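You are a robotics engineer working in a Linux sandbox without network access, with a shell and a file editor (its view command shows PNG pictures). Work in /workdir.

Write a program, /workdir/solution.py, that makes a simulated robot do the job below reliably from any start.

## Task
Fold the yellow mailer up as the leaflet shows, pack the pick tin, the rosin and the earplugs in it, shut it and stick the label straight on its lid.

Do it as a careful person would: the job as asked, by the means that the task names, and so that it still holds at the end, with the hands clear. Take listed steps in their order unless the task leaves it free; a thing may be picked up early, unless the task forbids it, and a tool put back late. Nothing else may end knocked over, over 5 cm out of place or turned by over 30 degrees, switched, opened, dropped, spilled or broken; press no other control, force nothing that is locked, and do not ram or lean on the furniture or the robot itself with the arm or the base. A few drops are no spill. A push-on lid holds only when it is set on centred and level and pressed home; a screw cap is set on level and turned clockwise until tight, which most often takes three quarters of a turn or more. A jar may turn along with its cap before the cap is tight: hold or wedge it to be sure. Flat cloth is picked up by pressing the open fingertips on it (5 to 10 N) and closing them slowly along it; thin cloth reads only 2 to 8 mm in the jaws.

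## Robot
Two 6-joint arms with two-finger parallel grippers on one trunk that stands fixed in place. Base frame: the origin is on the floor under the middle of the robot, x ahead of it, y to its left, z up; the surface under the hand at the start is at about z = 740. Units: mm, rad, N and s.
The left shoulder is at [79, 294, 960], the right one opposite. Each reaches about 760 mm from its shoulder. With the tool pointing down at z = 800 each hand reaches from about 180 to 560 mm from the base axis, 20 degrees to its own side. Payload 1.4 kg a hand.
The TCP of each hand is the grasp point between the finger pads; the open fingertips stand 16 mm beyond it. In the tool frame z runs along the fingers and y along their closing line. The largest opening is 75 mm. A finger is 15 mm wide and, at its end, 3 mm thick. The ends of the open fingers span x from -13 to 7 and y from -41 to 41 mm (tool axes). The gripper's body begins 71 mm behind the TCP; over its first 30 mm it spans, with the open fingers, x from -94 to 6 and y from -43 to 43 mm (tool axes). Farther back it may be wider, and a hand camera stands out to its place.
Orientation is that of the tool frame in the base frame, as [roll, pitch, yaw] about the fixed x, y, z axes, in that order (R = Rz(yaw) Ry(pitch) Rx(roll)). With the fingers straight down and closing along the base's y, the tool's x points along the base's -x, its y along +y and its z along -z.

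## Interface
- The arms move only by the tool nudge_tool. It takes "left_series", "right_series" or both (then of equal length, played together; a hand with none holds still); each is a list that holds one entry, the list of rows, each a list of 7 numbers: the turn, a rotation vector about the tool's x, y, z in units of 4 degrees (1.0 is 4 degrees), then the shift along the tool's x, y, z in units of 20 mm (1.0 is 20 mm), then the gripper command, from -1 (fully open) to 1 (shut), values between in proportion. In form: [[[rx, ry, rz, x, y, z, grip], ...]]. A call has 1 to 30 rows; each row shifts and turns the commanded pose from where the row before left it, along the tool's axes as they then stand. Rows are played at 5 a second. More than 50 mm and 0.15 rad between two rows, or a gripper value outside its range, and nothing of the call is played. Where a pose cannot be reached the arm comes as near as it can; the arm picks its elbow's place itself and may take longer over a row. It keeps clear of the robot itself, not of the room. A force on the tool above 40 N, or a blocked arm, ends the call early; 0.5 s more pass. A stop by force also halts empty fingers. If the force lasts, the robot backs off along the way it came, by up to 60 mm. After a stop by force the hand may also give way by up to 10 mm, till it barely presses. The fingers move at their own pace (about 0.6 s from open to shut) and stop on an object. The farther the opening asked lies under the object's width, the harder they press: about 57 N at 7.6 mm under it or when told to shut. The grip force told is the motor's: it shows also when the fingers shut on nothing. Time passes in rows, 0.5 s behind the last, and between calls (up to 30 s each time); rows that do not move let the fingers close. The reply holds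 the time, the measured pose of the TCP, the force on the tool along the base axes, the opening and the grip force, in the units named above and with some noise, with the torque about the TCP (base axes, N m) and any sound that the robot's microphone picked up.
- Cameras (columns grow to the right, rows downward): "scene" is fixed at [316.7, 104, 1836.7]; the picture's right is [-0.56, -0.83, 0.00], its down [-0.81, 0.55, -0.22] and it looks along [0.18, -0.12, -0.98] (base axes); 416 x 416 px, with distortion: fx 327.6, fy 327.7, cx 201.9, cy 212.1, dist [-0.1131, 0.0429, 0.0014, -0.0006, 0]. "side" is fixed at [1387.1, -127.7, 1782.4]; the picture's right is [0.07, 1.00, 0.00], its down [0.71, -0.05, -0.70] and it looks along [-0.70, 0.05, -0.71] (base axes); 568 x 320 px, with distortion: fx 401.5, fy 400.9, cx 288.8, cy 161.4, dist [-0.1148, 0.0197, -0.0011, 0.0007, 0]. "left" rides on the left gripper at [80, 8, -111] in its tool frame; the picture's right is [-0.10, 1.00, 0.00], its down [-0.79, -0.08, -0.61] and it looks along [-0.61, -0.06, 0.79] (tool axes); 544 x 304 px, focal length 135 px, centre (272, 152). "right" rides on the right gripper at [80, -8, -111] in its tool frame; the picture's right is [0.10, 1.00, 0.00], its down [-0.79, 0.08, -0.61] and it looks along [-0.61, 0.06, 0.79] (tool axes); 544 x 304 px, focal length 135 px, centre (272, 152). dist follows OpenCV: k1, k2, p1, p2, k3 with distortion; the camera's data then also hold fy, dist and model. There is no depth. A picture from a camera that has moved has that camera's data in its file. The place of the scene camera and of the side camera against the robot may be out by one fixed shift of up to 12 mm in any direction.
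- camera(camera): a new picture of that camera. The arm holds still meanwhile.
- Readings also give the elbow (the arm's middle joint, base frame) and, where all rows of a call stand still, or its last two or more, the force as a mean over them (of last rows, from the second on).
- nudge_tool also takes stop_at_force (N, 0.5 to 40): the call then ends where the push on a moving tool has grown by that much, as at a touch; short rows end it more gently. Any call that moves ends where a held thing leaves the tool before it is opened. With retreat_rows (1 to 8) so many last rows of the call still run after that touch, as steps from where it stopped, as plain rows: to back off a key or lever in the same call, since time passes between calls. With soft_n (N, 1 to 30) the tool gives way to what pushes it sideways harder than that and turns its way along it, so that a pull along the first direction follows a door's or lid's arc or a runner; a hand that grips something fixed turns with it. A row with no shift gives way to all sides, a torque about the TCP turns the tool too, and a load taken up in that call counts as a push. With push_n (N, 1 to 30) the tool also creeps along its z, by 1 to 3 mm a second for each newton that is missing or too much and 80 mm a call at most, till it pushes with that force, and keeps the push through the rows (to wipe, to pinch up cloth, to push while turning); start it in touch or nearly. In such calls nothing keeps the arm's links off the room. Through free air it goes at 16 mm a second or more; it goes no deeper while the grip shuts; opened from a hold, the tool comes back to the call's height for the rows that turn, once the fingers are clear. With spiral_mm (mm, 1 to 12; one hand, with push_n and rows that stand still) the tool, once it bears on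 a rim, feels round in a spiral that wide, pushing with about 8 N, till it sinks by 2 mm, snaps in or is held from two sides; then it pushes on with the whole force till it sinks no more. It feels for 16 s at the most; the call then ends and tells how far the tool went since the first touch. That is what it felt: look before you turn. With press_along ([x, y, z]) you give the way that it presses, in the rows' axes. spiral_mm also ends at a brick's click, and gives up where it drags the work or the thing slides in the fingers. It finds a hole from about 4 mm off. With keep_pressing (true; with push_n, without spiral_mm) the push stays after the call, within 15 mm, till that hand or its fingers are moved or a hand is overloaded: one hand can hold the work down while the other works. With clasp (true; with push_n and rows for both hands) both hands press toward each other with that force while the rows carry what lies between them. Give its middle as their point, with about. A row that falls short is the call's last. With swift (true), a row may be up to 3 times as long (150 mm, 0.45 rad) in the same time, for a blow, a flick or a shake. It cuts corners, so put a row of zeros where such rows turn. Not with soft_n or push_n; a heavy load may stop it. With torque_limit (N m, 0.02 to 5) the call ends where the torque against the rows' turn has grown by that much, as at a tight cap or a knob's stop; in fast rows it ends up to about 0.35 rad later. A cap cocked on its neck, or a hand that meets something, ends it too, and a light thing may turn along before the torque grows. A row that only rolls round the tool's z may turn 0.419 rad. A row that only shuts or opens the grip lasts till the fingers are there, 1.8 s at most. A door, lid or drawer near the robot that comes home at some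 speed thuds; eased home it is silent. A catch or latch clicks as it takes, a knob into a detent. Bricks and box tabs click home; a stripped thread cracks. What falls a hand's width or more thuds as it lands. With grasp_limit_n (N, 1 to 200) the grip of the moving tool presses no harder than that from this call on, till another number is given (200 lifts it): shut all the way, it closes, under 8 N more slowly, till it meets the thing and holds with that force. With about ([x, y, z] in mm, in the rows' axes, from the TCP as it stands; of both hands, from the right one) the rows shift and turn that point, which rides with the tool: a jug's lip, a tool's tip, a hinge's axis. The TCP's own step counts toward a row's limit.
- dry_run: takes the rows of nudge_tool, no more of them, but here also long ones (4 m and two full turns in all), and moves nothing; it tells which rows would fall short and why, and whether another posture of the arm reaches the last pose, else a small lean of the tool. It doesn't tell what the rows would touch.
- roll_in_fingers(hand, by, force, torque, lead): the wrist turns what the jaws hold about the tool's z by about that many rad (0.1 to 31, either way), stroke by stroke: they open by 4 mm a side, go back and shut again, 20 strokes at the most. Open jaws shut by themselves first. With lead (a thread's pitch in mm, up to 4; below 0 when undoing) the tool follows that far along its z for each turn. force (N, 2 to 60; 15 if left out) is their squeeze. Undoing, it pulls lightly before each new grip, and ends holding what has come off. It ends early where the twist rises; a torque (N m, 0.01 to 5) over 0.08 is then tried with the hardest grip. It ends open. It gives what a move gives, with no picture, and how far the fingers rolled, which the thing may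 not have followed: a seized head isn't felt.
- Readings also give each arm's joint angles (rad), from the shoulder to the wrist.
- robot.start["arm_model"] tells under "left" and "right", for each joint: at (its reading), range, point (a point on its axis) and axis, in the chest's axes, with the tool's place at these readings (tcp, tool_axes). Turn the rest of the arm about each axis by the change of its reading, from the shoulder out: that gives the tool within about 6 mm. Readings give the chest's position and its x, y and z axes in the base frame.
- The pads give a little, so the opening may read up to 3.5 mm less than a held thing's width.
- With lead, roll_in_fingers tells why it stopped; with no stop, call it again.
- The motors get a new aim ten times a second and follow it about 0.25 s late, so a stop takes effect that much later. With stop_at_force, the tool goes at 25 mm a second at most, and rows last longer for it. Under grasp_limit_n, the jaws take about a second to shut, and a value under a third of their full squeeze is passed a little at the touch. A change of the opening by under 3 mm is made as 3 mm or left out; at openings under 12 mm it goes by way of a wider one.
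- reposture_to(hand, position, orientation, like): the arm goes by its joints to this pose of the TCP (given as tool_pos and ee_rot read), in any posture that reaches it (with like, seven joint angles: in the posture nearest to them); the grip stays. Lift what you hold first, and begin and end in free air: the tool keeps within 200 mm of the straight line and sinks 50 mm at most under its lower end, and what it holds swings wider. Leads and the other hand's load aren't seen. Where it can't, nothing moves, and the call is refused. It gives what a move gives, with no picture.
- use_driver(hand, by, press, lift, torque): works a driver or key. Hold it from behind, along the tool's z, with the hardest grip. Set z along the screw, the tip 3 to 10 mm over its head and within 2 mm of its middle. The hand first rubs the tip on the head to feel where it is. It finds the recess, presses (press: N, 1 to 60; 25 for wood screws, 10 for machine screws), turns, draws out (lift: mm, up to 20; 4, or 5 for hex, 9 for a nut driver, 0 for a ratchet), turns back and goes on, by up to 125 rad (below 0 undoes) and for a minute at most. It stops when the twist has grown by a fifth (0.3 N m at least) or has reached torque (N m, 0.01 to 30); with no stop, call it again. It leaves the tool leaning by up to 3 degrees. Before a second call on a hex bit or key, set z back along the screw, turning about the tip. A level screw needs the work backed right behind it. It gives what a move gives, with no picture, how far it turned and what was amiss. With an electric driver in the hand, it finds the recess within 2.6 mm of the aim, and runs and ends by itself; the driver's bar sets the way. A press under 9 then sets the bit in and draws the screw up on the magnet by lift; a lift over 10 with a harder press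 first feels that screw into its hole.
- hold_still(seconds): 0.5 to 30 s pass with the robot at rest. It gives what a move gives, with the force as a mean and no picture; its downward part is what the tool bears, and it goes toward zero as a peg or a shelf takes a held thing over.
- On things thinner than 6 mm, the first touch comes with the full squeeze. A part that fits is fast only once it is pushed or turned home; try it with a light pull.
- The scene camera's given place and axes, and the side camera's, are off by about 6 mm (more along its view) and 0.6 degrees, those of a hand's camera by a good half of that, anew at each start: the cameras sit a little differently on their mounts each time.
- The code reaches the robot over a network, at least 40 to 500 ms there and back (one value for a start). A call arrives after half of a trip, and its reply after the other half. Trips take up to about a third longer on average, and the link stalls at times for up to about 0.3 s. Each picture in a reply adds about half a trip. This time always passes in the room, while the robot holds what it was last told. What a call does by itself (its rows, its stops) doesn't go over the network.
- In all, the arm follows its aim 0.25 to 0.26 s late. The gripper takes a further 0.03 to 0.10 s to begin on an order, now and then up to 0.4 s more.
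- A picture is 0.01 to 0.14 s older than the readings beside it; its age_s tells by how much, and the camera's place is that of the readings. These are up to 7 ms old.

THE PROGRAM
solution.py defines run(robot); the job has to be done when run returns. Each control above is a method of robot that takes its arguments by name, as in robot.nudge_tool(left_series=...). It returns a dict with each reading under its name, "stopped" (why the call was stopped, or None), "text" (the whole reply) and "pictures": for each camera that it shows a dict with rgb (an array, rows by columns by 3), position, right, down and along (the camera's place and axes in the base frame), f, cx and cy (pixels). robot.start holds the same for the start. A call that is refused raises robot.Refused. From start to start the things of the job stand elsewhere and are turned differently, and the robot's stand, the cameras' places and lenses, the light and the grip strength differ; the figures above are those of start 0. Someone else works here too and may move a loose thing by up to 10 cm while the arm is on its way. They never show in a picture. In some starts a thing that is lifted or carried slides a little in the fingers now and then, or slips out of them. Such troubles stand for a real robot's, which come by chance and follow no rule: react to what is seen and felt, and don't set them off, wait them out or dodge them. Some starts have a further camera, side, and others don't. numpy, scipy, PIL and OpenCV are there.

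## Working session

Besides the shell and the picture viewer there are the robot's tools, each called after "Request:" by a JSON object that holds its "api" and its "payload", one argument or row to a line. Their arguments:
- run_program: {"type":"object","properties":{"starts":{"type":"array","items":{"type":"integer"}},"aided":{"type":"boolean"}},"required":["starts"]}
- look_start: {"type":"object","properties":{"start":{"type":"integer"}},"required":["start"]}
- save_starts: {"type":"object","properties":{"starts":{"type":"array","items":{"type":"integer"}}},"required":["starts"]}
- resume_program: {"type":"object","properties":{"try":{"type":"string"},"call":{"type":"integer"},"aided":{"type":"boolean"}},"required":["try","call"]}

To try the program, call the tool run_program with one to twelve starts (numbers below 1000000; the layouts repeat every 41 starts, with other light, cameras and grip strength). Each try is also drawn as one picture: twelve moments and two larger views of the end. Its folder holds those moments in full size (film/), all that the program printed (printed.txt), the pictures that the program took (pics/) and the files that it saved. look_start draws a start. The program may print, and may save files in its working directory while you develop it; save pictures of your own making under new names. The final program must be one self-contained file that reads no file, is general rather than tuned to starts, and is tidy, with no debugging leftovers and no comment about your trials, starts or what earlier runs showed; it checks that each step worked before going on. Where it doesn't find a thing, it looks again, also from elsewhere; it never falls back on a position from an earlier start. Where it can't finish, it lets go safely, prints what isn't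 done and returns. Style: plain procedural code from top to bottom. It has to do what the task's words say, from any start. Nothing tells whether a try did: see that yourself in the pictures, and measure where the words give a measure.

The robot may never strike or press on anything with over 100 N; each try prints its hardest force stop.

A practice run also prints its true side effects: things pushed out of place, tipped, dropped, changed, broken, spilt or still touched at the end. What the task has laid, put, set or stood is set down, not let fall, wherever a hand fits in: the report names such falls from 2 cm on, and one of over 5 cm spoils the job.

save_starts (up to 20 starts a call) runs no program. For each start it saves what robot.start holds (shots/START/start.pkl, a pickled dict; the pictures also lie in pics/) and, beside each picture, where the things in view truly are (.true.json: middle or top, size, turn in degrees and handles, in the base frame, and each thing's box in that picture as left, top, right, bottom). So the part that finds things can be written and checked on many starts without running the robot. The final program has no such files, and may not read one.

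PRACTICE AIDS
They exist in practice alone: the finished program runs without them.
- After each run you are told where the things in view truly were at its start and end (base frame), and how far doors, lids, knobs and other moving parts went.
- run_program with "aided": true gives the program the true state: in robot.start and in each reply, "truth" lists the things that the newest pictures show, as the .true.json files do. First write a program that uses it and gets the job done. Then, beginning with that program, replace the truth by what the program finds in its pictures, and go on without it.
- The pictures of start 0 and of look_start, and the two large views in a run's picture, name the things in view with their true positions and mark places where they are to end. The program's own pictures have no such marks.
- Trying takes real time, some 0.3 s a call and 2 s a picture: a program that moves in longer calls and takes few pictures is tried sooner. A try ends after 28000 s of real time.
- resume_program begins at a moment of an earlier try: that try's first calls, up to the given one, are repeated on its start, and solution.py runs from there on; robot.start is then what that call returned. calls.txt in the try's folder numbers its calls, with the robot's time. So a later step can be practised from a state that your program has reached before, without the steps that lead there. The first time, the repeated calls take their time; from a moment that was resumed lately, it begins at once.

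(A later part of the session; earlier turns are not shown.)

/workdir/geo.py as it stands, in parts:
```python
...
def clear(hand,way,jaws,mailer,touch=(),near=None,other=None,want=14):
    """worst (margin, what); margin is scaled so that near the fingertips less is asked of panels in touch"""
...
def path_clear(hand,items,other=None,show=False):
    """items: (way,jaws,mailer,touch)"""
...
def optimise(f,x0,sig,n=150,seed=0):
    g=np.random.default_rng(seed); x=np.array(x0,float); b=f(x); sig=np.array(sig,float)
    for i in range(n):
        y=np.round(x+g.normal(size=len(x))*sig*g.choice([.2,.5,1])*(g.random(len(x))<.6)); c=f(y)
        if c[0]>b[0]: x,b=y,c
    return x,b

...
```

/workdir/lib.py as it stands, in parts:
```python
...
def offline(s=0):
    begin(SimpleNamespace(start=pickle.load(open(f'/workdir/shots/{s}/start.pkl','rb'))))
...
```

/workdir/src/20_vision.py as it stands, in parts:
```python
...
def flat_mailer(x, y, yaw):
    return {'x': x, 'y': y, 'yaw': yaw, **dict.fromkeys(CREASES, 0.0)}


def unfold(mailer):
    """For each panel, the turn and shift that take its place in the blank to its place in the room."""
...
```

```bash
cd /workdir && cat geo.py solution.py o.sh mont.py lib.py truth.py; ls runs
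```

```text
from lib import *
def _box(x,y,z,s=6):
    g=[np.linspace(a,b,max(2,int(abs(b-a)/s)+1)) for a,b in (x,y,z)]; P=np.array(np.meshgrid(*g,indexing='ij')); m=np.ones(P.shape[1:],bool); m[1:-1,1:-1,1:-1]=0
    return P[:,m].T
_F=[]
for z in np.r_[np.arange(14,-56,-4.),-62,-70]:
    lo=np.interp(-z,[-14,10,30,45,55],[-5,-25,-45,-68,-98]); t=np.interp(-z,[-14,10,35,52],[3,8,15,25])
    for x in np.linspace(lo,5,int((5-lo)/7)+2): _F+=[(x,0,z),(x,t,z)]
    for y in np.linspace(0,t,int(t/6)+2)[1:-1]: _F+=[(lo,y,z),(5,y,z)]
_F=np.array(_F)
_B=[_box((-94,6),(-43,43),(-92,-70),8)]
_B.append(np.array([(-44+31*cos(a),31*sin(a),z) for a in range(0,360,24) for z in range(-100,-205,-12)]))
def hand_points(hand,jaws):
    s=SIDE[hand]*8; cam=np.vstack([_box((69,91),(s-11,s+11),(-124,-100),11),[(x,s*x/80,-120) for x in range(-10,70,8)]])
    parts=[('f+',_F+(0,jaws/2,0)),('f-',(_F+(0,jaws/2,0))*(1,-1,1)),('rail',_B[0]),('motor',_B[1]),('cam',cam)]
    return np.vstack([p for _,p in parts]),np.concatenate([[n]*len(p) for n,p in parts])
def links(hand,q):
    arm=S.arm[hand]; rot,shift,pts=np.eye(3),np.zeros(3),[]
    for point,axis,angle in zip(arm.points,arm.axes,q-arm.at):
        pts.append(rot@point+shift); rot=rot@turn(axis,angle); shift=pts[-1]-rot@point
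    return np.array(pts)
def panel_dist(P,mailer,names=None):
    out={}
    for name,(rot,shift) in unfold(mailer).items():
        if names and name not in names: continue
        L=(P-shift)@rot; c=np.array(PANELS[name].outline,float); s=np.roll(c,-1,0)-c
        near=(np.abs(L[:,2])<70)&(L[:,:2]>c.min(0)-70).all(1)&(L[:,:2]<c.max(0)+70).all(1); d=np.full(len(P),70.)
        if near.any():
            o=L[near,None,:2]-c; cr=s[:,0]*o[...,1]-s[:,1]*o[...,0]; inside=(cr>=0).all(1)|(cr<=0).all(1)
            t=((o*s).sum(-1)/(s*s).sum(-1)).clip(0,1); e=np.linalg.norm(o-t[...,None]*s,axis=-1).min(1)*~inside
            d[near]=np.hypot(e,L[near,2])-1.5
        out[name]=d
    return out
_C={}
def cloud(hand,way,jaws,q=None):
    if (hand,jaws) not in _C: _C[hand,jaws]=hand_points(hand,jaws)
    P,N=_C[hand,jaws]; tcp=way.point-way.rot@way.tip; W=P@way.rot.T+tcp; far=np.maximum(14-P[:,2],0); r=np.zeros(len(P))
    if q is not None:
        k=links(hand,q); A=np.vstack([np.linspace(k[2],k[3],14),np.linspace(k[3],k[4],4),[k[5]]])
        W=np.vstack([W,A]); N=np.r_[N,['arm']*len(A)]; far=np.r_[far,[300]*len(A)]; r=np.r_[r,[36]*len(A)]
    return W,N,far,r
def clear(hand,way,jaws,mailer,touch=(),near=None,other=None,want=14):
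    """worst (margin, what); margin is scaled so that near the fingertips less is asked of panels in touch"""
    q=joints_for(hand,way,near)
    if q is None: return (-99,'reach'),None
    W,N,far,r=cloud(hand,way,jaws,q); res=[]
    D=panel_dist(W,mailer); D['table']=W[:,2]-TABLE
    for name,d in D.items():
        d=d-r
        for t in touch:
            if t=='table'==name: d=np.where(far>60,d+5,d+12)
            elif t==name: d=np.where(far>25,d+5,99)
            elif t[0]==name:
                m=np.char.startswith(N,t[2]); rot,shift=unfold(mailer)[name]; z=((W-shift)@rot)[:,2]*t[1]
                over=d<np.abs(z)-1.4
                d=np.where(m,np.where(over,z+10,d+10),d)
        i=d.argmin(); res.append((round(float(d[i]-.2*(d<2).sum()),1),f'{N[i]}/{name}'))
    d=np.hypot(np.maximum(W[:,0]-160,0),np.maximum(np.abs(W[:,2]-825)-25,0))-r+8; i=d.argmin(); res.append((round(float(d[i]),1),f'{N[i]}/slab'))
    lim=S.arm[hand].limits; res.append((round(float(np.minimum(q-lim[:,0],lim[:,1]-q).min())*100,1),'joint'))
    res.append((round(float(3.05-q[2])*60,1),'elbow'))
    if other is not None:
        from scipy.spatial import cKDTree
        d,j=cKDTree(other[0]).query(W); d=d-r-other[3][j]-15; i=d.argmin(); res.append((round(float(d[i]),1),f'{N[i]}/other {other[1][j[i]]}'))
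    return min(res),q
def path_clear(hand,items,other=None,show=False):
    """items: (way,jaws,mailer,touch)"""
    q=None; worst=(99,'',0)
    for i,(w,j,m,t) in enumerate(items):
        c,q1=clear(hand,w,j,m,t,q,other)
        if q is not None and q1 is not None and np.abs(q1-q).max()>1.0: c=(-50,'jump')
        q=q1
        if show: print(i,c,None if q is None else np.degrees(q).round())
        worst=min(worst,(*c,i))
        if worst[0]<=-50 and not show: break
    return worst
def optimise(f,x0,sig,n=150,seed=0):
    g=np.random.default_rng(seed); x=np.array(x0,float); b=f(x); sig=np.array(sig,float)
    for i in range(n):
        y=np.round(x+g.normal(size=len(x))*sig*g.choice([.2,.5,1])*(g.random(len(x))<.6)); c=f(y)
        if c[0]>b[0]: x,b=y,c
    return x,b

def best_rots(hand,f,n=3000,top=6,seed=0):
    """f(R)->(margin,..); random search over all orientations (yaw,tilt,roll=0,spin)"""
    g=np.random.default_rng(seed); res=[]
    for i in range(n):
        x=np.round([g.uniform(-180,180),np.degrees(np.arccos(g.uniform(0,1))),g.uniform(-180,180)]); R=hand_tool(hand,x[0],x[1],0,x[2])
        if abs(wrap(np.degrees(np.arctan2(-R[1,0],-R[0,0]))))>150: continue
        res.append((f(R),x))
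    res.sort(key=lambda r:-r[0][0]); return res[:top]
def angles(hand,R):
    """yaw,tilt,roll with spin 0"""
    if hand=='right': M=np.diag([1,-1,1.]); R=M@R@M
    y,r,t=Rotation.from_matrix(R@np.diag([-1.,1,-1])).as_euler('ZXY',degrees=True); return np.round([y,-t,r]).tolist()
def ori(h,x,keys,a):
    b,y,r=[np.interp(a,keys,x[i:3*len(keys):3]) for i in range(3)]; return rot_z(S.mailer['yaw'])@rot_y(-b)@hand_tool(h,y,0,r,0)
def holder(h,p,R,jaws=75):
    w=Way(spot(*p),R,tip=lowest_corner(R)); return w,cloud(h,w,jaws,joints_for(h,w))
def over(poses):
    def deco(f):
        def g(x,show=False):
            r=[]
            for S.mailer['x'],S.mailer['y'] in poses:
                r.append(f(x,show))
                if r[-1][0]<-40 and not show: break
            return min(r)
        return g
    return deco
exec(open('/workdir/devlib.py').read())
def exp():
    h='left'; ks=('back','lid','tuck','left back ear','left wing')
    let_go('right',20); press('right',spot(0,-20,3),facing('right',-65,45),18,30); rep('right','held')
    tip=TIP+(0,39,0); K=[(0,0,5,-70),(25,5,10,-76),(55,40,-4,-78),(95,65,-6,-80)]; R=keyed(h,K,0)
    swing(h,Way(spot(120,185,40),R,tip=tip)); move(h,Way(spot(120,175,8),R,tip=tip),step=15)
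    move(h,Way(spot(120,160,1),R,-1*UP,tip),Way(spot(120,106,1),R,-1*UP-vec(0,2,0),tip),step=6)
    A=lambda y,a0,a1,F,py=0:arcs(h,'back','back',(120,y,-4),a0,a1,K,tip,F,(0,-py,0))
    move(h,*A(104,6,39,6,2),step=10,rest=3); snap(h); rep(h,'first',tip=tip,ks=ks)
    move(h,*A(106,30,6,0)[::2],Way(spot(120,108,1),R,-1*UP,tip),step=10)
    move(h,Way(spot(120,91,1),R,vec(0,-2,0),tip),step=5)
    W=A(91,12,84,4,1); move(h,*W,step=10,rest=3); snap(h); rep(h,'second',W[-1].point,tip=tip,ks=ks); rep('right')
    move(h,*A(91,75,25,0)[::2],step=10); move(h,Way(spot(120,185,25),keyed(h,K,25),tip=tip)); snap(h); rep(h,'out',tip=tip,ks=ks)
    let_go('right'); press('right',spot(0,-195,3),facing('right',-90,45),18); rep('right','held')
    mark('second')
    tip=TIP+(5,0,0); K=[(30,0,10,-82),(90,10,8,-75),(152,5,0,-50)]
    A=lambda y,a0,a1,F:arcs(h,'back','tuck',(265,y,-2),a0,a1,K,tip,F,da=3)
    w=A(190,30,30,0)[0]; swing(h,w._replace(point=spot(100,200,120)),w,jaws=0); move(h,A(55,30,30,0)[0],step=20); snap('side'); rep(h,'in',tip=tip,ks=ks)
    for a in (30,60,90,120,150):
        W=A(55,a+3,min(a+30,159),1.2); move(h,*W,step=15,rest=1); snap('side'); rep(h,a,W[-1].point,tip=tip,ks=ks); P(TM())
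    snap(h); wait(10); snap(h); rep(h,'held',tip=tip,ks=ks)
    move(h,*A(55,150,72,0)[::2],step=25); snap(h); snap('side'); rep(h,'back',tip=tip,ks=ks); P(TM())
    mark('over')
run=experiment(exp,('024','ear'))
#!/bin/bash
d=$(ls -d /workdir/runs/* | tail -1); n=$(basename $d | cut -d_ -f1); for r in /workdir/runs/${n}_*; do echo "## $(basename $r)"; cut -c1-${1:-260} $r/out.txt; done
from lib import *
# mont.py run|- sel [overlay]
run=sorted(glob.glob('/workdir/runs/*'))[-1] if len(sys.argv)<2 or sys.argv[1]=='-' else sorted(glob.glob(f'/workdir/runs/{sys.argv[1]}*'))[0]
L=pickle.load(open(run+'/log.pkl','rb')); a=sys.argv[2] if len(sys.argv)>2 else '-6:'
sel=eval('L['+a+']') if ':' in a else [e for e in L if str(e['n']) in a.split(',')]
Ts=[]
for e in sel:
    S.reading=e['reading']; S.arm=e['arm']; v=develop(e['cam'],e['pic']); im=(255*(e['pic']['rgb']/255)**.75).astype('u1').copy()
    if len(sys.argv)>3 and e['mailer']:
        for u in outline_in(v,e['mailer'])[2]: im[int(round(u[1])),int(round(u[0]))]=(0,0,255)
    if e['cam'] in('side','scene'):
        m=e['mailer'] or dict(x=380,y=0); u=project(v,vec(m['x']+20,m['y'],800)); k=2.2*400/v.focus[0]*np.linalg.norm(v.place-(380,0,800))/1200
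        im=cv2.warpAffine(im,np.float32([[k,0,272-k*u[0]],[0,k,152-k*u[1]]]),(544,304),flags=cv2.INTER_CUBIC)
    cv2.putText(im,f"{e['n']} {e['cam']} {e['tag']}",(3,15),0,.5,(0,255,255)); Ts.append(im)
n=3 if len(Ts)>4 else min(2,len(Ts))
while len(Ts)%n: Ts.append(Ts[0]*0)
cv2.imwrite('/workdir/v/m.png',np.vstack([np.hstack(Ts[i:i+n]) for i in range(0,len(Ts),n)])[...,::-1])
import glob
for _f in sorted(glob.glob('/workdir/src/*.py')): exec(compile(open(_f).read(),_f,'exec'))
import pickle,time,sys
def offline(s=0):
    begin(SimpleNamespace(start=pickle.load(open(f'/workdir/shots/{s}/start.pkl','rb'))))
np.set_printoptions(suppress=True,precision=1,linewidth=200)
import types
_m=sys.modules['waymod']=types.ModuleType('waymod'); _m.Way=Way; Way.__module__='waymod'
import json,glob,pickle,numpy as np
def things(s):
    th={}
    for f in glob.glob(f'/workdir/shots/{s}/pics/*.true.json'):
        for t in json.load(open(f))['things']: th[t['name']]=t
    return th
def start(s): return pickle.load(open(f'/workdir/shots/{s}/start.pkl','rb'))
003_start0
004_start2
005_start2
006_start2
007_start2
008_start2
009_start2
010_start2
011_start2
012_start2
013_start2
014_start2
015_start2
016_start18
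016_start22
016_start33
016_start5
016_start9
017_start2
018_start12
019_start12
020_start12
021_start12
022_start12
022_start22
023_start12
024_start12
025_start12
026_start12
027_start12
028_start12
029_start12
```

View /workdir/start0/pics/000_scene.png

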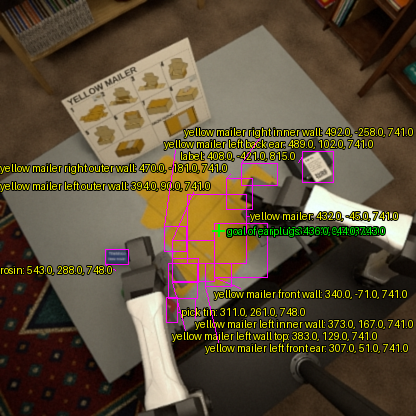

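```bash
cd /workdir && ./o.sh; ls runs/029_start12 runs/029_start12/film v; python3 mont.py 029 -9:; cat shots/12/pics/000_scene.true.json | head -120
```

```text
## 029_start12
held [337.2, -24.2, 743.5] F [-2.9, -2.0, 23.1] o 29.5 []
first [445.6, 103.0, 769.8] F [4.8, 1.9, -6.9] o 75.0 [35.6, -0.0, None, 38.2, 0.0]
second [410.3, 88.7, 801.7] [402.5, 96.2, 787.2] F [4.0, 2.7, -6.2] o 75.0 [64.2, -0.7, None, 22.5, -2.6]
[341.1, -19.8, 745.1] F [-0.1, -0.3, 18.6] o 29.5 []
out [461.3, 184.0, 765.2] F [-1.4, -0.9, 0.8] o 75.0 [26.3, -0.9, None, 22.4, -1.5]
  ! 74 stopped in row 4 (right hand): the force on the tool passed its limit at 44 N (the readings are from after the stop); the commanded pose is now the measured one []
  ! 75 stopped in row 5 (right hand): the force on the tool passed its limit at 48 N (the readings are from after the stop); the commanded pose is now the measured one []
held [342.9, -201.3, 770.6] F [0.9, 1.6, 1.4] o 75.0 []
== mark second call 75 t 157 real 94
in [578.7, 53.3, 846.5] F [-3.6, 0.2, 1.2] o 0.0 [25.2, -0.4, None, 22.4, -0.3]
30 [504.7, 52.9, 918.9] [496.7, 49.7, 921.4] F [3.4, -0.7, -1.5] o 0.0 [25.2, -0.4, None, 22.4, -0.3]
([331.0, 5.0, 767.0], 8.0, 25)
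60 [402.0, 52.7, 947.5] [394.4, 50.0, 949.2] F [2.4, 0.0, -0.6] o 0.0 [25.2, -0.4, None, 22.4, -0.3]
([331.0, 5.0, 767.0], 8.0, 25)
90 [298.7, 52.5, 920.9] [291.6, 50.7, 919.4] F [1.5, 0.1, -1.3] o 0.0 [25.2, -0.4, None, 22.4, -0.3]
([331.0, 5.0, 767.0], 8.0, 25)
120 [222.6, 52.4, 846.2] [214.6, 55.5, 839.8] F [0.0, 1.2, 0.4] o 0.0 [25.2, -0.4, None, 22.4, -0.3]
([331.0, 5.0, 767.0], 8.0, 25)
150 [208.4, 52.4, 817.2] [198.9, 57.2, 810.7] F [0.9, 0.7, 0.6] o 0.0 [25.2, -0.4, None, 22.4, -0.3]
([329.0, 4.0, 763.0], 8.0, 21)
held [198.0, 57.5, 810.3] F [0.4, 0.5, 1.2] o 0.0 [25.2, -0.4, None, 22.4, -0.3]
back [464.8, 51.4, 938.2] F [-2.1, 1.3, 1.6] o 0.0 [25.1, -0.3, None, 22.4, -0.2]
([331.0, 5.0, 767.0], 8.0, 25)
== mark over call 94 t 194 real 164
end call 94 real 164
runs/029_start12:
calls.txt
film
film.png
log.pkl
mark_over.pkl
mark_second.pkl
out.txt
pics
printed.txt
solution.py

runs/029_start12/film:
00_107s.png
01_113s.png
02_120s.png
03_128s.png
04_139s.png
05_147s.png
06_147s.png
07_155s.png
08_163s.png
09_173s.png
10_190s.png
11_195s.png

v:
blank.npy
g.py
leaflet.png
m.png
m1.png
s0_left.png
s0_right.png
s0_scene.png
s0_side.png
z.py
{"time_s": 0.0, "things": [{"name": "yellow mailer", "centre": [334.0, 1.0, 741.0], "size": [206.0, 118.0, 3.0], "yaw": -89.0, "tilt": 0, "foot_top_z": [740.0, 743.0], "box": [186, 180, 252, 227]}, {"name": "pick tin", "centre": [260.0, 361.0, 748.0], "size": [95.0, 57.0, 16.0], "yaw": -108.0, "tilt": 0, "foot_top_z": [740.0, 756.0], "box": [128, 255, 153, 275]}, {"name": "yellow mailer inside", "top": [338.0, 1.0, 743.0], "size": [162.0, 91.0], "yaw": -89.0}, {"name": "rosin", "centre": [469.0, 374.0, 748.0], "size": [72.0, 44.0, 16.0], "yaw": -80.0, "tilt": 0, "foot_top_z": [740.0, 756.0]}, {"name": "earplugs", "centre": [374.0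, 350.0, 748.0], "size": [74.0, 46.0, 17.0], "yaw": -97.0, "tilt": 0, "foot_top_z": [740.0, 757.0], "box": [115, 226, 137, 244]}, {"name": "label", "centre": [342.0, -362.0, 815.0], "size": [64.0, 90.0, 0.0], "yaw": -102.0, "tilt": 0, "foot_top_z": [814.0, 816.0], "box": [297, 130, 323, 156]}, {"name": "yellow mailer left inner wall", "centre": [330.0, 221.0, 741.0], "handles": [[329.0, 250.0, 741.0]], "moves": "turns", "axis": [1.0, 0.02, 0.0], "pivot": [330.0, 185.0, 741.0], "now": 0.0, "shut_open": [90.0, 0.0], "box": [149, 210, 181, 246]}, {"name": "yellow mailer left wall top", "centre": [330.0, 181.0, 741.0], "moves": "turns", "axis": [1.0, 0.02, 0.0], "pivot": [330.0, 178.0, 741.0], "now": 0.0, "shut_open": [90.0, 0.0], "box": [166, 208, 183, 237]}, {"name": "yellow mailer front wall", "centre": [238.0, -1.0, 741.0], "moves": "turns", "axis": [-0.02, 1.0, 0.0], "pivot": [275.0, 0.0, 741.0], "now": 0.0, "shut_open": [90.0, 0.0], "box": [203, 199, 262, 245]}, {"name": "yellow mailer right front ear", "centre": [241.0, -128.0, 741.0], "handles": [[246.0, -148.0, 741.0]], "moves": "turns", "axis": [-1.0, -0.02, 0.0], "pivot": [239.0, -101.0, 741.0], "now": -0.0, "shut_open": [90.0, 0.0], "box": [252, 194, 270, 216]}, {"name": "yellow mailer left outer wall", "centre": [331.0, 141.0, 741.0], "moves": "turns", "axis": [1.0, 0.02, 0.0], "pivot": [332.0, 104.0, 741.0], "now": -0.0, "shut_open": [90.0, 0.0], "box": [167, 198, 202, 237]}, {"name": "yellow mailer right outer wall", "centre": [336.0, -140.0, 741.0], "moves": "turns", "axis": [-1.0, -0.02, 0.0], "pivot": [336.0, -103.0, 741.0], "now": -0.0, "shut_open": [90.0, 0.0]}, {"name": "yellow mailer left back ear", "centre": [426.0, 129.0, 741.0], "handles": [[422.0, 149.0, 741.0]], "moves": "turns", "axis": [1.0, 0.02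, 0.0], "pivot": [429.0, 102.0, 741.0], "now": 0.0, "shut_open": [90.0, 0.0], "box": [166, 181, 186, 204]}, {"name": "yellow mailer right wall top", "centre": [337.0, -180.0, 741.0], "moves": "turns", "axis": [-1.0, -0.02, 0.0], "pivot": [337.0, -177.0, 741.0], "now": 0.0, "shut_open": [90.0, 0.0]}, {"name": "yellow mailer back wall", "centre": [430.0, 2.0, 741.0], "moves": "turns", "axis": [0.02, -1.0, 0.0], "pivot": [393.0, 2.0, 741.0], "now": -0.0, "shut_open": [90.0, 0.0], "box": [176, 161, 218, 198]}, {"name": "yellow mailer left front ear", "centre": [237.0, 125.0, 741.0], "handles": [[240.0, 146.0, 741.0]], "moves": "turns", "axis": [1.0, 0.02, 0.0], "pivot": [235.0, 99.0, 741.0], "now": -0.0, "shut_open": [90.0, 0.0], "box": [190, 227, 213, 248]}]}
```

View /workdir/v/m.png

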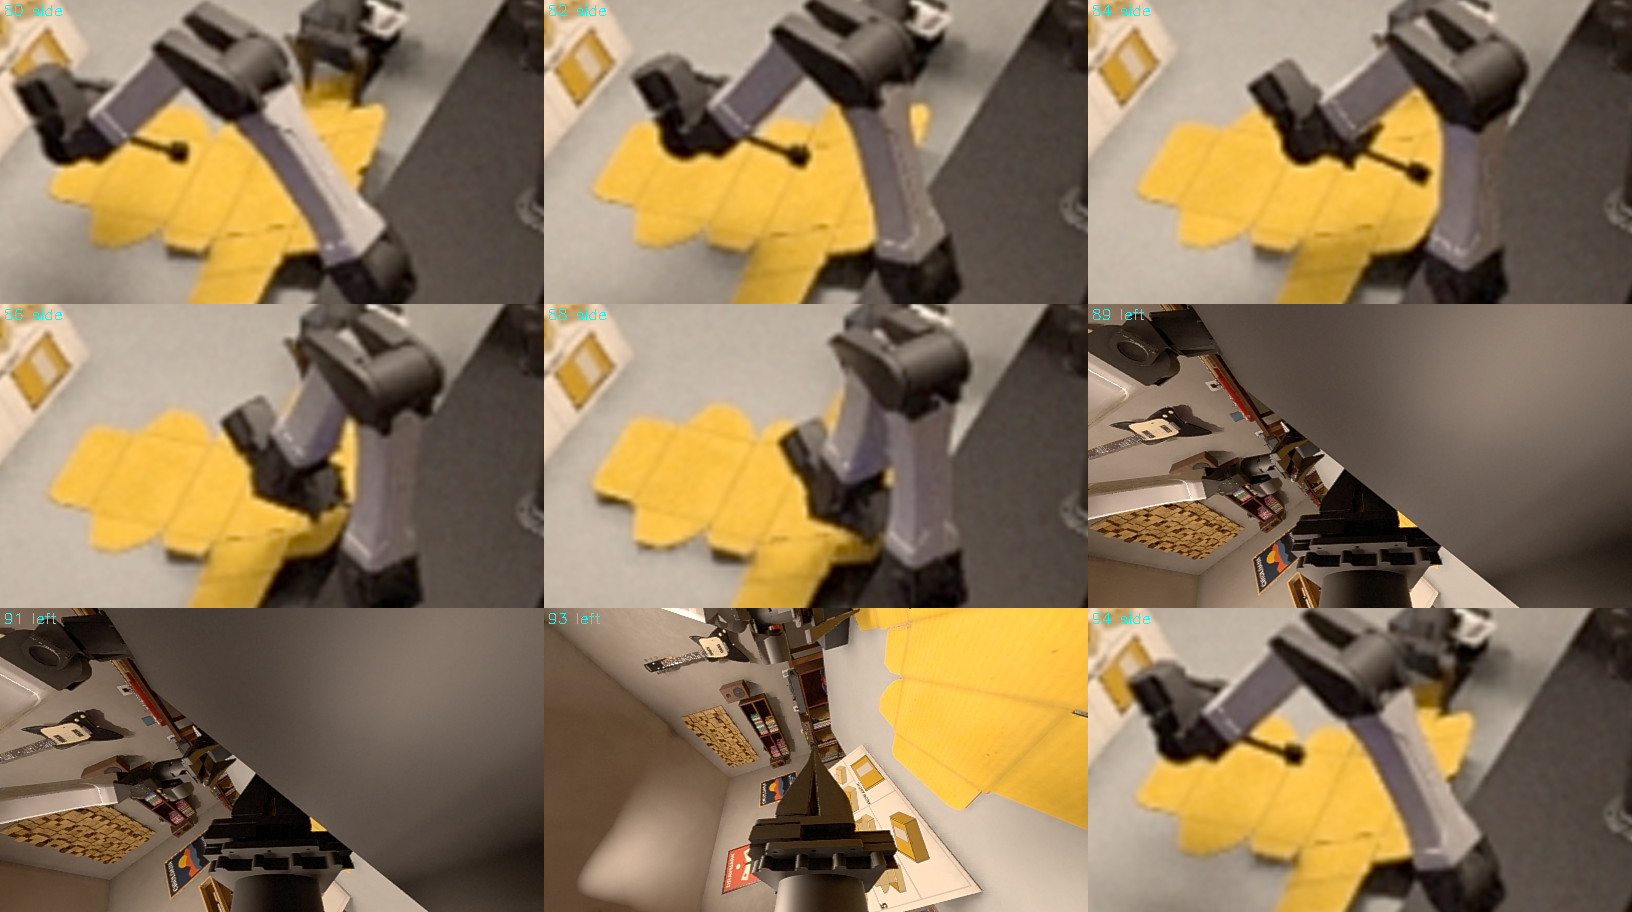

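View /workdir/v/leaflet.png

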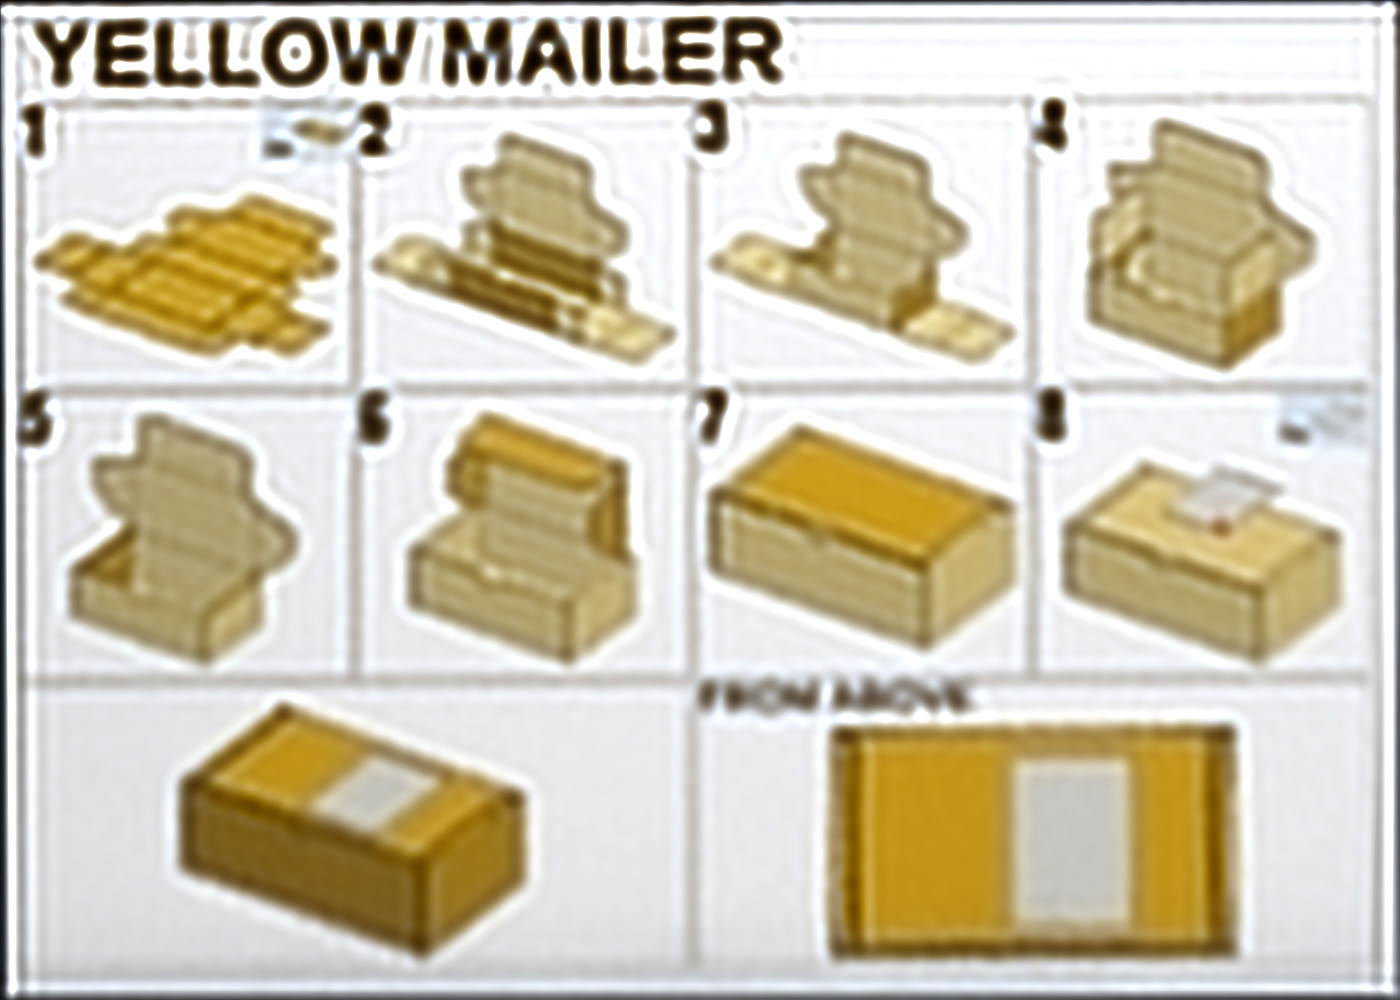

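```bash
cd /workdir && cat runs/024_start12/solution.py; cat runs/024_start12/out.txt; cat runs/026_start12/solution.py; cat runs/026_start12/out.txt | cut -c1-200
```

```text
exec(open('/workdir/devlib.py').read())
def friction_lift(h,name,x,y,to,lean=8,F=9,step=4):
    R=facing(h,0,0,-lean,0); tip=lowest_corner(R,37.5*SIDE[h])
    arc=lambda a:on_arc(name,x,y,a)
    E,u,n=arc(0); E=E-1.5*UP
    swing(h,Way(E+10*u+50*UP,R,tip=tip),jaws=75)
    move(h,Way(E+10*u+8*UP,R,tip=tip),step=15)
    move(h,Way(E+10*u,R,-3*UP,tip),Way(E,R,-3*UP-3*u,tip),Way(E,R,-2*UP-F*u,tip),step=3); rep(h,'push',E,tip=tip)
    W=[]
    for b in np.arange(step,to+.1,step):
        E,u,n=arc(b); W.append(Way(E-1.5*n,R,-np.interp(b,[to-15,to],[F,3])*u+1.3*n,tip))
    move(h,*W,step=10); snap(h); rep(h,'lifted',W[-1].point,tip=tip,ks=(name,'back'))
    move(h,Way(E+15*arc(0)[1],R,tip=tip),Way(E+40*arc(0)[1]+20*UP,R,tip=tip),step=10); snap(h); rep(h,'off',tip=tip,ks=(name,'back'))
def exp():
    press('right',spot(5,-10,3),facing('right',-70,35),25); rep('right','held')
    v=look('left',looking_at(spot(60,80),facing('left',-20,10,-20),260)); S.mailer,_=track([v]); P(S.mailer['x'],S.mailer['y'],S.mailer['yaw'])
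    mark('held')
    h='left'; ks=('back','lid','left back ear','left wing')
    friction_lift(h,'left back ear',100,155,56)
    mark('ear')
    tip=TIP+(0,39,0); ori=lambda a:rot_z(S.mailer['yaw'])@rot_y(-a*.7)@hand_tool(h,0,0,-72+a*.25,0)
    R=ori(0)
    swing(h,Way(spot(108,185,40),R,tip=tip)); move(h,Way(spot(108,175,6),R,tip=tip),step=15); rep(h,'front',spot(108,175,6),tip=tip)
    move(h,Way(spot(108,165,1),R,-1*UP,tip),Way(spot(108,110,1),R,-1*UP-vec(0,2,0),tip),step=6); snap(h); rep(h,'under',spot(108,110,1),tip=tip,ks=ks)
    for a in range(0,90,15):
        W=[]
        for b in np.arange(a+3,a+15.1,3):
            E,u,n=on_arc('back',108,np.interp(b,[0,20],[108,95]),b); W.append(Way(E-3*n,ori(b),4*n+vec(0,-2,0),tip))
        move(h,*W,step=10); snap(h if a%30 else 'side'); rep(h,a+15,W[-1].point,tip=tip,ks=ks)
    mark('up')
run=experiment(exp,('022_start12','cal'))
held [337.9, -14.6, 739.3] F [-2.8, -3.4, 29.6] o 75.0 []
341.1 -2.4 0.1
== mark held call 44 t 94 real 17
push [440.8, 152.8, 740.0] [438.9, 148.4, 739.5] F [0.2, 9.0, 1.9] o 75.0 []
lifted [440.8, 129.8, 786.3] [441.6, 122.2, 785.2] F [0.0, 0.6, -1.7] o 75.0 [21.3, -0.0]
off [437.3, 168.0, 803.2] F [1.4, -1.5, 0.2] o 75.0 [21.3, 0.0]
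== mark ear call 51 t 107 real 38
front [448.8, 172.8, 746.0] [445.4, 172.6, 742.5] F [0.4, -0.1, 1.2] o 75.0 []
under [448.9, 107.8, 741.0] [444.8, 105.4, 738.3] F [1.1, 1.8, -2.0] o 75.0 [0.0, -0.0, 21.3, 0.0]
15 [448.0, 96.0, 751.3] [444.0, 103.5, 746.7] F [2.6, 6.6, -3.1] o 75.0 [6.8, -0.0, 41.9, 0.0]
30 [443.8, 92.8, 763.4] [441.6, 102.4, 752.5] F [4.5, 4.1, -7.0] o 75.0 [13.9, -0.0, 50.5, 0.0]
45 [436.7, 92.7, 774.0] [436.7, 102.6, 763.5] F [5.5, 3.8, -7.0] o 75.0 [28.2, -0.0, 51.7, 0.0]
60 [427.0, 92.7, 782.4] [415.8, 91.7, 776.6] F [2.0, 1.4, -2.0] o 75.0 [7.3, -0.0, 109.7, 0.0]
75 [415.5, 92.7, 788.1] [389.4, 79.5, 786.1] F [0.6, 0.0, -0.3] o 75.0 [7.3, -0.0, 56.7, 0.0]
90 [402.9, 92.7, 790.5] [373.1, 84.2, 775.5] F [1.1, -0.1, 1.6] o 75.0 [7.3, -0.0, 56.7, 0.0]
== mark up call 67 t 128 real 70
end call 67 real 70
exec(open('/workdir/devlib.py').read())
def exp():
    h='left'; ks=('back','lid','left back ear','left wing')
    tip=TIP+(0,39,0); ori=lambda a:rot_z(S.mailer['yaw'])@rot_y(-a*.8)@hand_tool(h,0,0,-72+a*.1,0)
    R=ori(0); X=122
    swing(h,Way(spot(X,185,40),R,tip=tip)); move(h,Way(spot(X,175,8),R,tip=tip),step=15)
    move(h,Way(spot(X,160,1),R,-1*UP,tip),Way(spot(X,106,1),R,-1*UP-vec(0,2,0),tip),step=6)
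    def arcs(a0,a1,y,F,py=0,ori=ori,tip=tip,X=X,down=0):
        W=[]
        for b in np.arange(a0,a1+.1,3 if a1>a0 else -3):
            E,u,n=on_arc('back',X,y,b); W.append(Way(E-3*n,ori(b),F*n+vec(0,-py,0)-down*u,tip))
        return W
    move(h,*arcs(3,39,104,6,2),step=10,rest=3)
    move(h,*arcs(6,30,106,0)[::-2],Way(spot(X,108,1),R,-1*UP,tip),step=10)
    move(h,Way(spot(X,90,1),R,vec(0,-2,0),tip),step=5)
    W=arcs(9,54,90,6,1); move(h,*W,step=10,rest=3); snap(h); rep(h,'second',W[-1].point,tip=tip,ks=ks)
    move(h,*arcs(12,45,90,0)[::-2],step=10); move(h,Way(spot(X,185,15),ori(12),tip=tip)); snap(h); rep(h,'out',tip=tip,ks=ks)
    mark('second')
    R=facing(h,-5,0,-65); tip=TIP+(3,0,0); o=lambda a:R; X=124
    swing(h,Way(spot(X,190,25),R,tip=tip),jaws=0,rest=3); move(h,Way(spot(X,150,8),R,tip=tip),Way(spot(X,85,6),R,tip=tip),step=10); snap(h); rep(h,'in',tip=tip,ks=ks)
    for a in (12,42,72):
        W=arcs(a+3,a+30,85,5,1,o,tip,X); move(h,*W,step=10,rest=1); snap(h); rep(h,a+30,W[-1].point,tip=tip,ks=ks)
    move(h,*arcs(42,96,85,0,0,o,tip,X)[::-2],step=10); snap(h); rep(h,'back',tip=tip,ks=ks)
    mark('third')
    let_go('right'); press('right',spot(0,-172,3),facing('right',-90,45),30); rep('right','held')
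    for a in (42,72,102,126):
        W=arcs(a+3,a+30 if a<100 else a+24,85,4,1,o,tip,X,2); move(h,*W,step=10,rest=1); snap(h); rep(h,a,W[-1].point,tip=tip,ks=ks); P(TM())
    snap('side'); wait(10); snap(h); rep(h,'held',tip=tip,ks=ks)
    move(h,*arcs(72,144,85,0,0,o,tip,X)[::-2],step=10); snap(h); rep(h,'back',tip=tip,ks=ks); P(TM())
    mark('over')
run=experiment(exp,('024','ear'))
second [439.4, 87.8, 790.7] [427.7, 85.1, 788.0] F [4.9, 1.1, -4.6] o 75.0 [70.3, -0.4, 22.5, -1.1]
out [464.6, 185.1, 756.2] F [-2.4, -1.2, 0.4] o 75.0 [28.4, -0.2, 22.4, 1.4]
== mark second call 62 t 132 real 40
in [464.9, 96.1, 741.2] F [2.8, 6.7, -1.4] o 0.0 [26.9, -0.4, 22.4, 1.7]
  ! 66 stopped in row 3 (right hand): the force on the tool passed its limit at 40 N (the readings are from after the stop); the commanded pose is now the measured one []
42 [450.2, 82.8, 782.8] [462.8, 94.0, 752.4] F [-1.5, -0.7, -0.2] o 0.0 [31.2, -0.9, 22.4, 3.6]
72 [422.8, 82.7, 802.4] [422.8, 91.0, 784.5] F [5.6, 5.0, -4.0] o 0.0 [64.3, -3.0, 22.6, -20.2]
102 [389.3, 82.7, 805.7] [383.3, 92.5, 781.7] F [4.4, 3.9, -2.9] o 0.0 [72.1, -2.5, 22.6, -41.6]
back [448.0, 87.5, 773.2] F [-2.5, 0.9, 0.3] o 0.0 [41.9, 1.3, 22.4, -11.4]
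== mark third call 73 t 150 real 71
held [378.4, -121.2, 752.1] F [-1.6, -0.7, 8.8] o 74.9 []
42 [422.8, 82.7, 802.4] [410.1, 86.8, 784.7] F [3.9, 1.8, -3.2] o 0.0 [23.3, 1.3, 43.1, 13.0]
([317.0, -24.0, 752.0], 4.0, 6)
72 [389.3, 82.7, 805.7] [373.1, 87.7, 784.0] F [1.5, 2.1, -2.1] o 0.0 [22.3, 1.3, 63.6, 1.7]
([317.0, -24.0, 751.0], 4.0, 5)
102 [364.1, 82.6, 795.8] [351.6, 88.1, 773.4] F [1.4, 1.6, -2.0] o 0.0 [21.7, 1.3, 59.7, 1.7]
([317.0, -23.0, 747.0], 4.0, 3)
126 [345.1, 82.6, 776.6] [338.7, 87.9, 753.1] F [1.0, 1.2, 0.1] o 0.0 [21.4, 1.3, 50.9, 1.7]
([316.0, -23.0, 741.0], 4.0, 0)
held [337.7, 87.6, 752.6] F [0.5, 1.0, 0.7] o 0.0 [21.0, 1.3, 50.7, 1.7]
back [417.1, 85.8, 791.9] F [-2.9, -0.2, 0.1] o 0.0 [16.9, 1.3, 46.8, 1.7]
([349.0, -24.0, 753.0], -10.0, 6)
== mark over call 92 t 190 real 124
end call 92 real 124
```

```bash
cd /workdir
cat > t.py <<'E'
from geo import *
offline(12)
S.mailer=flat_mailer(345,0,0)
def grip_way(h,wall,X,Y,psi,m,flip=1):
    sg=np.sign(X); s=SIDE[h]
    z=-vec(sg*sin(psi),s*cos(psi),0); x=flip*vec(-cos(psi),s*sg*sin(psi),0); R0=np.array([x,np.cross(z,x),z]).T
    rot,shift=unfold(m)[f'{h} {wall} ear']
    return Way(shift+rot@(X,s*Y,0),rot@R0)
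A=[0,30,60,90,120,155]
def mk(wall,flip,xs):
  sg=1 if wall=='back' else -1
  def f(x,show=False):
    X,Y,psi=x[:3]
    if not(85<=X<=120 and 115<=Y<=135): return (-200,'')
    it=[]
    for a in np.linspace(0,155,15):
        m={**flat_mailer(np.interp(a,[0,60,155],xs),0,0),wall:a,f'left {wall} ear':np.interp(a,A,x[3:])}
        if wall=='front': m['back']=90; m['left back ear']=-10
        it.append((grip_way('left',wall,sg*X,Y,psi,m,flip),3,m,(f'left {wall} ear',wall)))
    c=path_clear('left',it,show=show)
    return (min(c[0],14)-.03*max(0,-min(x[3:]))-.03*max(0,x[3]-30),*c)
  return f
for wall,flip,xs in (('back',1,(345,345,400)),('front',1,(420,420,420)),('front',-1,(400,400,400))):
    f=mk(wall,flip,xs); x,b=optimise(f,[112,130,25 if wall=='back' else 35,40,30,15,0,-20,-40],[6,4,10,8,10,10,10,10,8],n=160); print(wall,flip,x,b); f(x,True)
E
time python3 t.py
```

```text
back 1 [ 98. 128.  39.  24.  39.   1.  19.   9.   2.] (-99.0, -99, 'reach', 0)
0 (-99, 'reach') None
1 (-99, 'reach') None
2 (-99, 'reach') None
3 (-6.2, 'f+/left wing') [ 11.  61.  67.  64.  47. -29.]
4 (-5.4, 'rail/left wing') [  9.  58.  75.  60.  41. -46.]
5 (-8.5, 'f+/left wing') [  8.  58.  76.  63.  37. -67.]
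6 (-11.0, 'f+/left wing') [  8.  49.  90.  49.  37. -69.]
7 (-4.6, 'f+/left wing') [ 10.  35. 112.  20.  42. -57.]
8 (-4.5, 'f+/left wing') [ 12.  27. 130.  -7.  47. -47.]
9 (-5.1, 'f+/left wing') [ 12.  26. 139. -23.  48. -51.]
10 (-5.0, 'f+/left wing') [ 13.  28. 145. -38.  49. -57.]
11 (-6.5, 'rail/left wing') [ 13.  33. 150. -54.  49. -64.]
12 (-9.2, 'f+/left wing') [ 14.  41. 153. -73.  51. -69.]
13 (-99, 'reach') None
14 (-99, 'reach') None
front 1 [ 98. 128.  49.  24.  39.   1.  19.   9.   2.] (-99.0, -99, 'reach', 0)
0 (-99, 'reach') None
1 (-99, 'reach') None
2 (5.0, 'f+/left front ear') [ 15.  27. 163. -57.  68.  59.]
3 (5.0, 'f+/left front ear') [ 13.  21. 154. -31.  64.  59.]
4 (5.0, 'f-/left front ear') [  8.  27. 152. -32.  56.  71.]
5 (5.0, 'f+/left front ear') [  5.  31. 153. -37.  52.  87.]
6 (5.0, 'f+/left front ear') [  5.  30. 146. -19.  51.  89.]
7 (5.0, 'f-/left front ear') [  5.  33. 129.  11.  50.  81.]
8 (5.0, 'f-/left front ear') [  5.  43. 109.  37.  50.  73.]
9 (5.0, 'f-/left front ear') [ 4. 51. 99. 50. 49. 75.]
10 (4.8, 'f-/left inner') [ 4. 57. 90. 61. 48. 78.]
11 (-2.5, 'rail/left inner') [ 3. 64. 81. 72. 48. 82.]
12 (-13.2, 'rail/table') [ 3. 72. 70. 85. 47. 84.]
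13 (-99, 'reach') None
14 (-99, 'reach') None
front -1 [ 98. 128.  49.  24.  39.   1.  19.   9.   2.] (-99.0, -99, 'reach', 0)
0 (-99, 'reach') None
1 (-99, 'reach') None
2 (-99, 'reach') None
3 (5.0, 'f+/left front ear') [  36.   17.  169.  -49.   80. -101.]
4 (5.0, 'f+/left front ear') [ 30.  15. 167. -45.  70. -89.]
5 (5.0, 'f-/left front ear') [ 26.  14. 165. -42.  65. -74.]
6 (5.0, 'f-/left front ear') [ 23.  11. 156. -21.  60. -71.]
7 (5.0, 'f+/left front ear') [ 19.  16. 139.   7.  53. -81.]
8 (5.0, 'f+/left front ear') [ 17.  28. 120.  33.  49. -92.]
9 (5.0, 'f+/left front ear') [ 15.  37. 107.  47.  47. -92.]
10 (5.0, 'f-/left front ear') [ 13.  46.  95.  59.  44. -89.]
11 (-5.1, 'arm/left wing') [ 12.  56.  81.  72.  43. -87.]
12 (-99, 'reach') None
13 (-99, 'reach') None
14 (-99, 'reach') None
real	0m14.037s
user	0m13.921s
sys	0m0.138s
```

```bash
cd /workdir && cat >> geo.py <<'E'
def grip_way(h,wall,X,Y,psi,m,flip=1):
    sg=np.sign(X); s=SIDE[h]
    z=-vec(sg*sin(psi),s*cos(psi),0); x=flip*vec(-cos(psi),s*sg*sin(psi),0); R0=np.array([x,np.cross(z,x),z]).T
    rot,shift=unfold(m)[f'{h} {wall} ear']
    return Way(shift+rot@(X,s*Y,0),rot@R0)
E
cat > t.py <<'E'
from geo import *
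offline(12)
print(np.degrees(S.arm['left'].limits))
for X,Y,psi in ((114,125,20),(112,125,27)):
  print(X,Y,psi)
  for a,xm in ((0,330),(0,370),(15,345),(30,345),(45,345),(60,345),(75,345),(90,345),(110,380),(130,400),(145,420),(155,420),(155,460)):
    row=[]
    for e in range(-40,71,10):
        m={**flat_mailer(xm,0,0),'back':a,'left back ear':e}
        c,q=clear('left',grip_way('left','back',X,Y,psi,m),3,m,('left back ear','back','left wing'))
        row.append('  .     ' if q is None else f'{c[0]:3.0f}{c[1][:1]}{c[1].split("/")[-1].split()[-1][:3]:4s}')
    print(f'{a:3d} {xm}',' '.join(row))
E
time python3 t.py
```

```text
[[-148.  173.]
 [ -88.  118.]
 [   2.  175.]
 [ -88.   88.]
 [   2.  178.]
 [-118.  118.]]
114 125 20
  0 330   .        .        .        .        .        .        .        .        6fear    6fear    6fear    6fear 
  0 370   .        .        .        .        .        .        .        .        .        .        .        .     
 15 345   .        .        .        .        .        .        5fwin    6fear    6fear    6fear    6fear    6fear 
 30 345   .        .        .        .        .        5fwin    5fwin    6fear    6fear    6fear    6fear    6fear 
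 45 345   .        .        .        .        .        5fwin    5fwin    6fear    6fear    6fear    6fear    6fear 
 60 345   .        .        .        .       -1ctab    5fwin    5fwin    6fear    6fear    6fear    6fear    6fear 
 75 345   .        .        .       -3ctab    5ctab    5fwin    5fwin    6fear    6fear    6fear    6fear    6fear 
 90 345   .        .        .        5fwin    5fwin    5fwin    5fwin    6fear    6fear    .        .        3jjoi 
110 380   .        .        .        5fwin    5fwin   -2ctab  -13ctab    .        .        .        .        .     
130 400   .        .        .        5fwin    5fwin    .        .        .        .        .        .        .     
145 420   .        .        .        5fwin    4ctab    .        .        .        .        .        .        .     
155 420   .        .        .        5fwin    .        .        .        .        .        .        .        .     
155 460   .        .        .        5fwin   -6rtab    .        .        .        .        .        .        .     
112 125 27
  0 330   .        .        .        .        .        .        .        .        .        .        .        .     
  0 370   .        .        .        .        .        .        .        .        .        .        .        .     
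 15 345   .        .        .        .        .        .        .        4fwin    7fear    7fear    7fear    7fear 
 30 345   .        .        .        .        .        .        4fwin    4fwin    7fear    7fear    7fear    7fear 
 45 345   .        .        .        .        .        4fwin    4fwin    4fwin    7fear    7fear    7fear    7fear 
 60 345   .        .        .        .        5fwin    4fwin    4fwin    4fwin    7fear    7fear    7fear    7fear 
 75 345   .        .        .        4fwin    5fwin    4fwin    4fwin    4fwin    7fear    7fear    7fear    7fear 
 90 345   .        .        .        4fwin    5fwin    4fwin    4fwin    4fwin    7fear    7fear    7fear    7fear 
110 380   .        .        3jjoi    4fwin    5fwin    4fwin   -0cinn    .        .        .        .        .     
130 400   .        .        4fwin    4fwin    5fwin   -1ctab    .        .        .        .        .        .     
145 420   .        .        4fwin    4fwin    5fwin    .        .        .        .        .        .        .     
155 420   .        .        .        4fwin    .        .        .        .        .        .        .        .     
155 460   .        .        .        4fwin    .        .        .        .        .        .        .        .     
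real	0m5.359s
user	0m5.519s
sys	0m0.028s
```

```bash
cd /workdir && cat > t.py <<'E'
from geo import *
offline(12)
for X,Y,psi,flip in ((-116,125,35,1),(-114,125,22,-1)):
  print(X,Y,psi,flip,list(range(-60,71,10)))
  for a,xm in ((0,420),(0,460),(20,420),(45,420),(70,420),(90,420),(110,420),(130,420),(145,420),(155,420),(155,380)):
    row=[]
    for e in range(-60,71,10):
        m={**flat_mailer(xm,0,0),'back':90,'front':a,'left front ear':e}
        c,q=clear('left',grip_way('left','front',X,Y,psi,m,flip),3,m,('left front ear','front'))
        row.append('  .     ' if q is None else f'{c[0]:3.0f}{c[1][:1]}{c[1].split("/")[-1].split()[-1][:3]:4s}')
    print(f'{a:3d} {xm}',' '.join(row))
E
time python3 t.py
```

```text
-116 125 35 1 [-60, -50, -40, -30, -20, -10, 0, 10, 20, 30, 40, 50, 60, 70]
  0 420   .        .        .        .        .        .        .        .        .        .        5jjoi    7eelb    8csla    8csla 
  0 460   .        .        .        .        .        .        .        .        .        .        8fear    8fear    8fear    8fear 
 20 420   .        .        .        .        .        .        .        .        8fear    8fear    8fear    8fear    8fear    8fear 
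 45 420   .        .        .        .        .        .      -12rtab    8fear    8fear    8fear    8fear    8fear    8fear    8fear 
 70 420   .        .        .        .        .        1ftab    8fear    8fear    8fear    8fear    8fear    8fear   -6awin  -36awin 
 90 420   .        .        .        .        .        8fear    8fear    8fear    8fear    8fear    8fear    .        .        .     
110 420   .        .        .        .        .        8fear    6finn   -2finn   -9ftab    .        .        .        .        .     
130 420   .        .        .        .        .        8cwin   -6rtab    .        .        .        .        .        .        .     
145 420   .        .        .        .        .        1rinn    .        .        .        .        .        .        .        .     
155 420   .        .        .        .        .       -2rtab    .        .        .        .        .        .        .        .     
155 380   .        .        .        .        .       -2rtab    .        .        .        .        .        .        .        .     
-114 125 22 -1 [-60, -50, -40, -30, -20, -10, 0, 10, 20, 30, 40, 50, 60, 70]
  0 420   .        .        .        .        .        .        .        .        .        .        .        .        .        .     
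  0 460   .        .        .        .        .        .        .        .        .        .        .        .        .        .     
 20 420   .        .        .        .        .        .        .        .        .        .        .        .        .        .     
 45 420   .        .        .        .        .        .        .        7fear    .        .        .        .        .        .     
 70 420   .        .        .        .        .        3ctab    7fear    7fear    .        .        .        .        .        .     
 90 420   .        .        7eelb    7fear    7fear    7fear    7fear    7fear    .        .        .        .        .        .     
110 420   7fear    7fear    7fear    7fear    7fear    7fear    7fear   -3ctab    .        .        .        .        .        .     
130 420   7fear    7fear    7fear    7fear    3fwin    0fwin   -1fwin    .        .        .        .        .        .        .     
145 420  -4fwin   -4fwin   -4fwin   -4fwin   -3fwin   -2fwin    .        .        .        .        .        .        .        .     
155 420  -8rwin   -7rwin   -4rwin   -3fwin    1rwin   -1fear    .        .        .        .        .        .        .        .     
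155 380  -8rwin   -7rwin   -4rwin   -3fwin    1rwin   -1fear    .        .        .        .        .        .        .        .     
real	0m5.962s
user	0m6.075s
sys	0m0.047s
```

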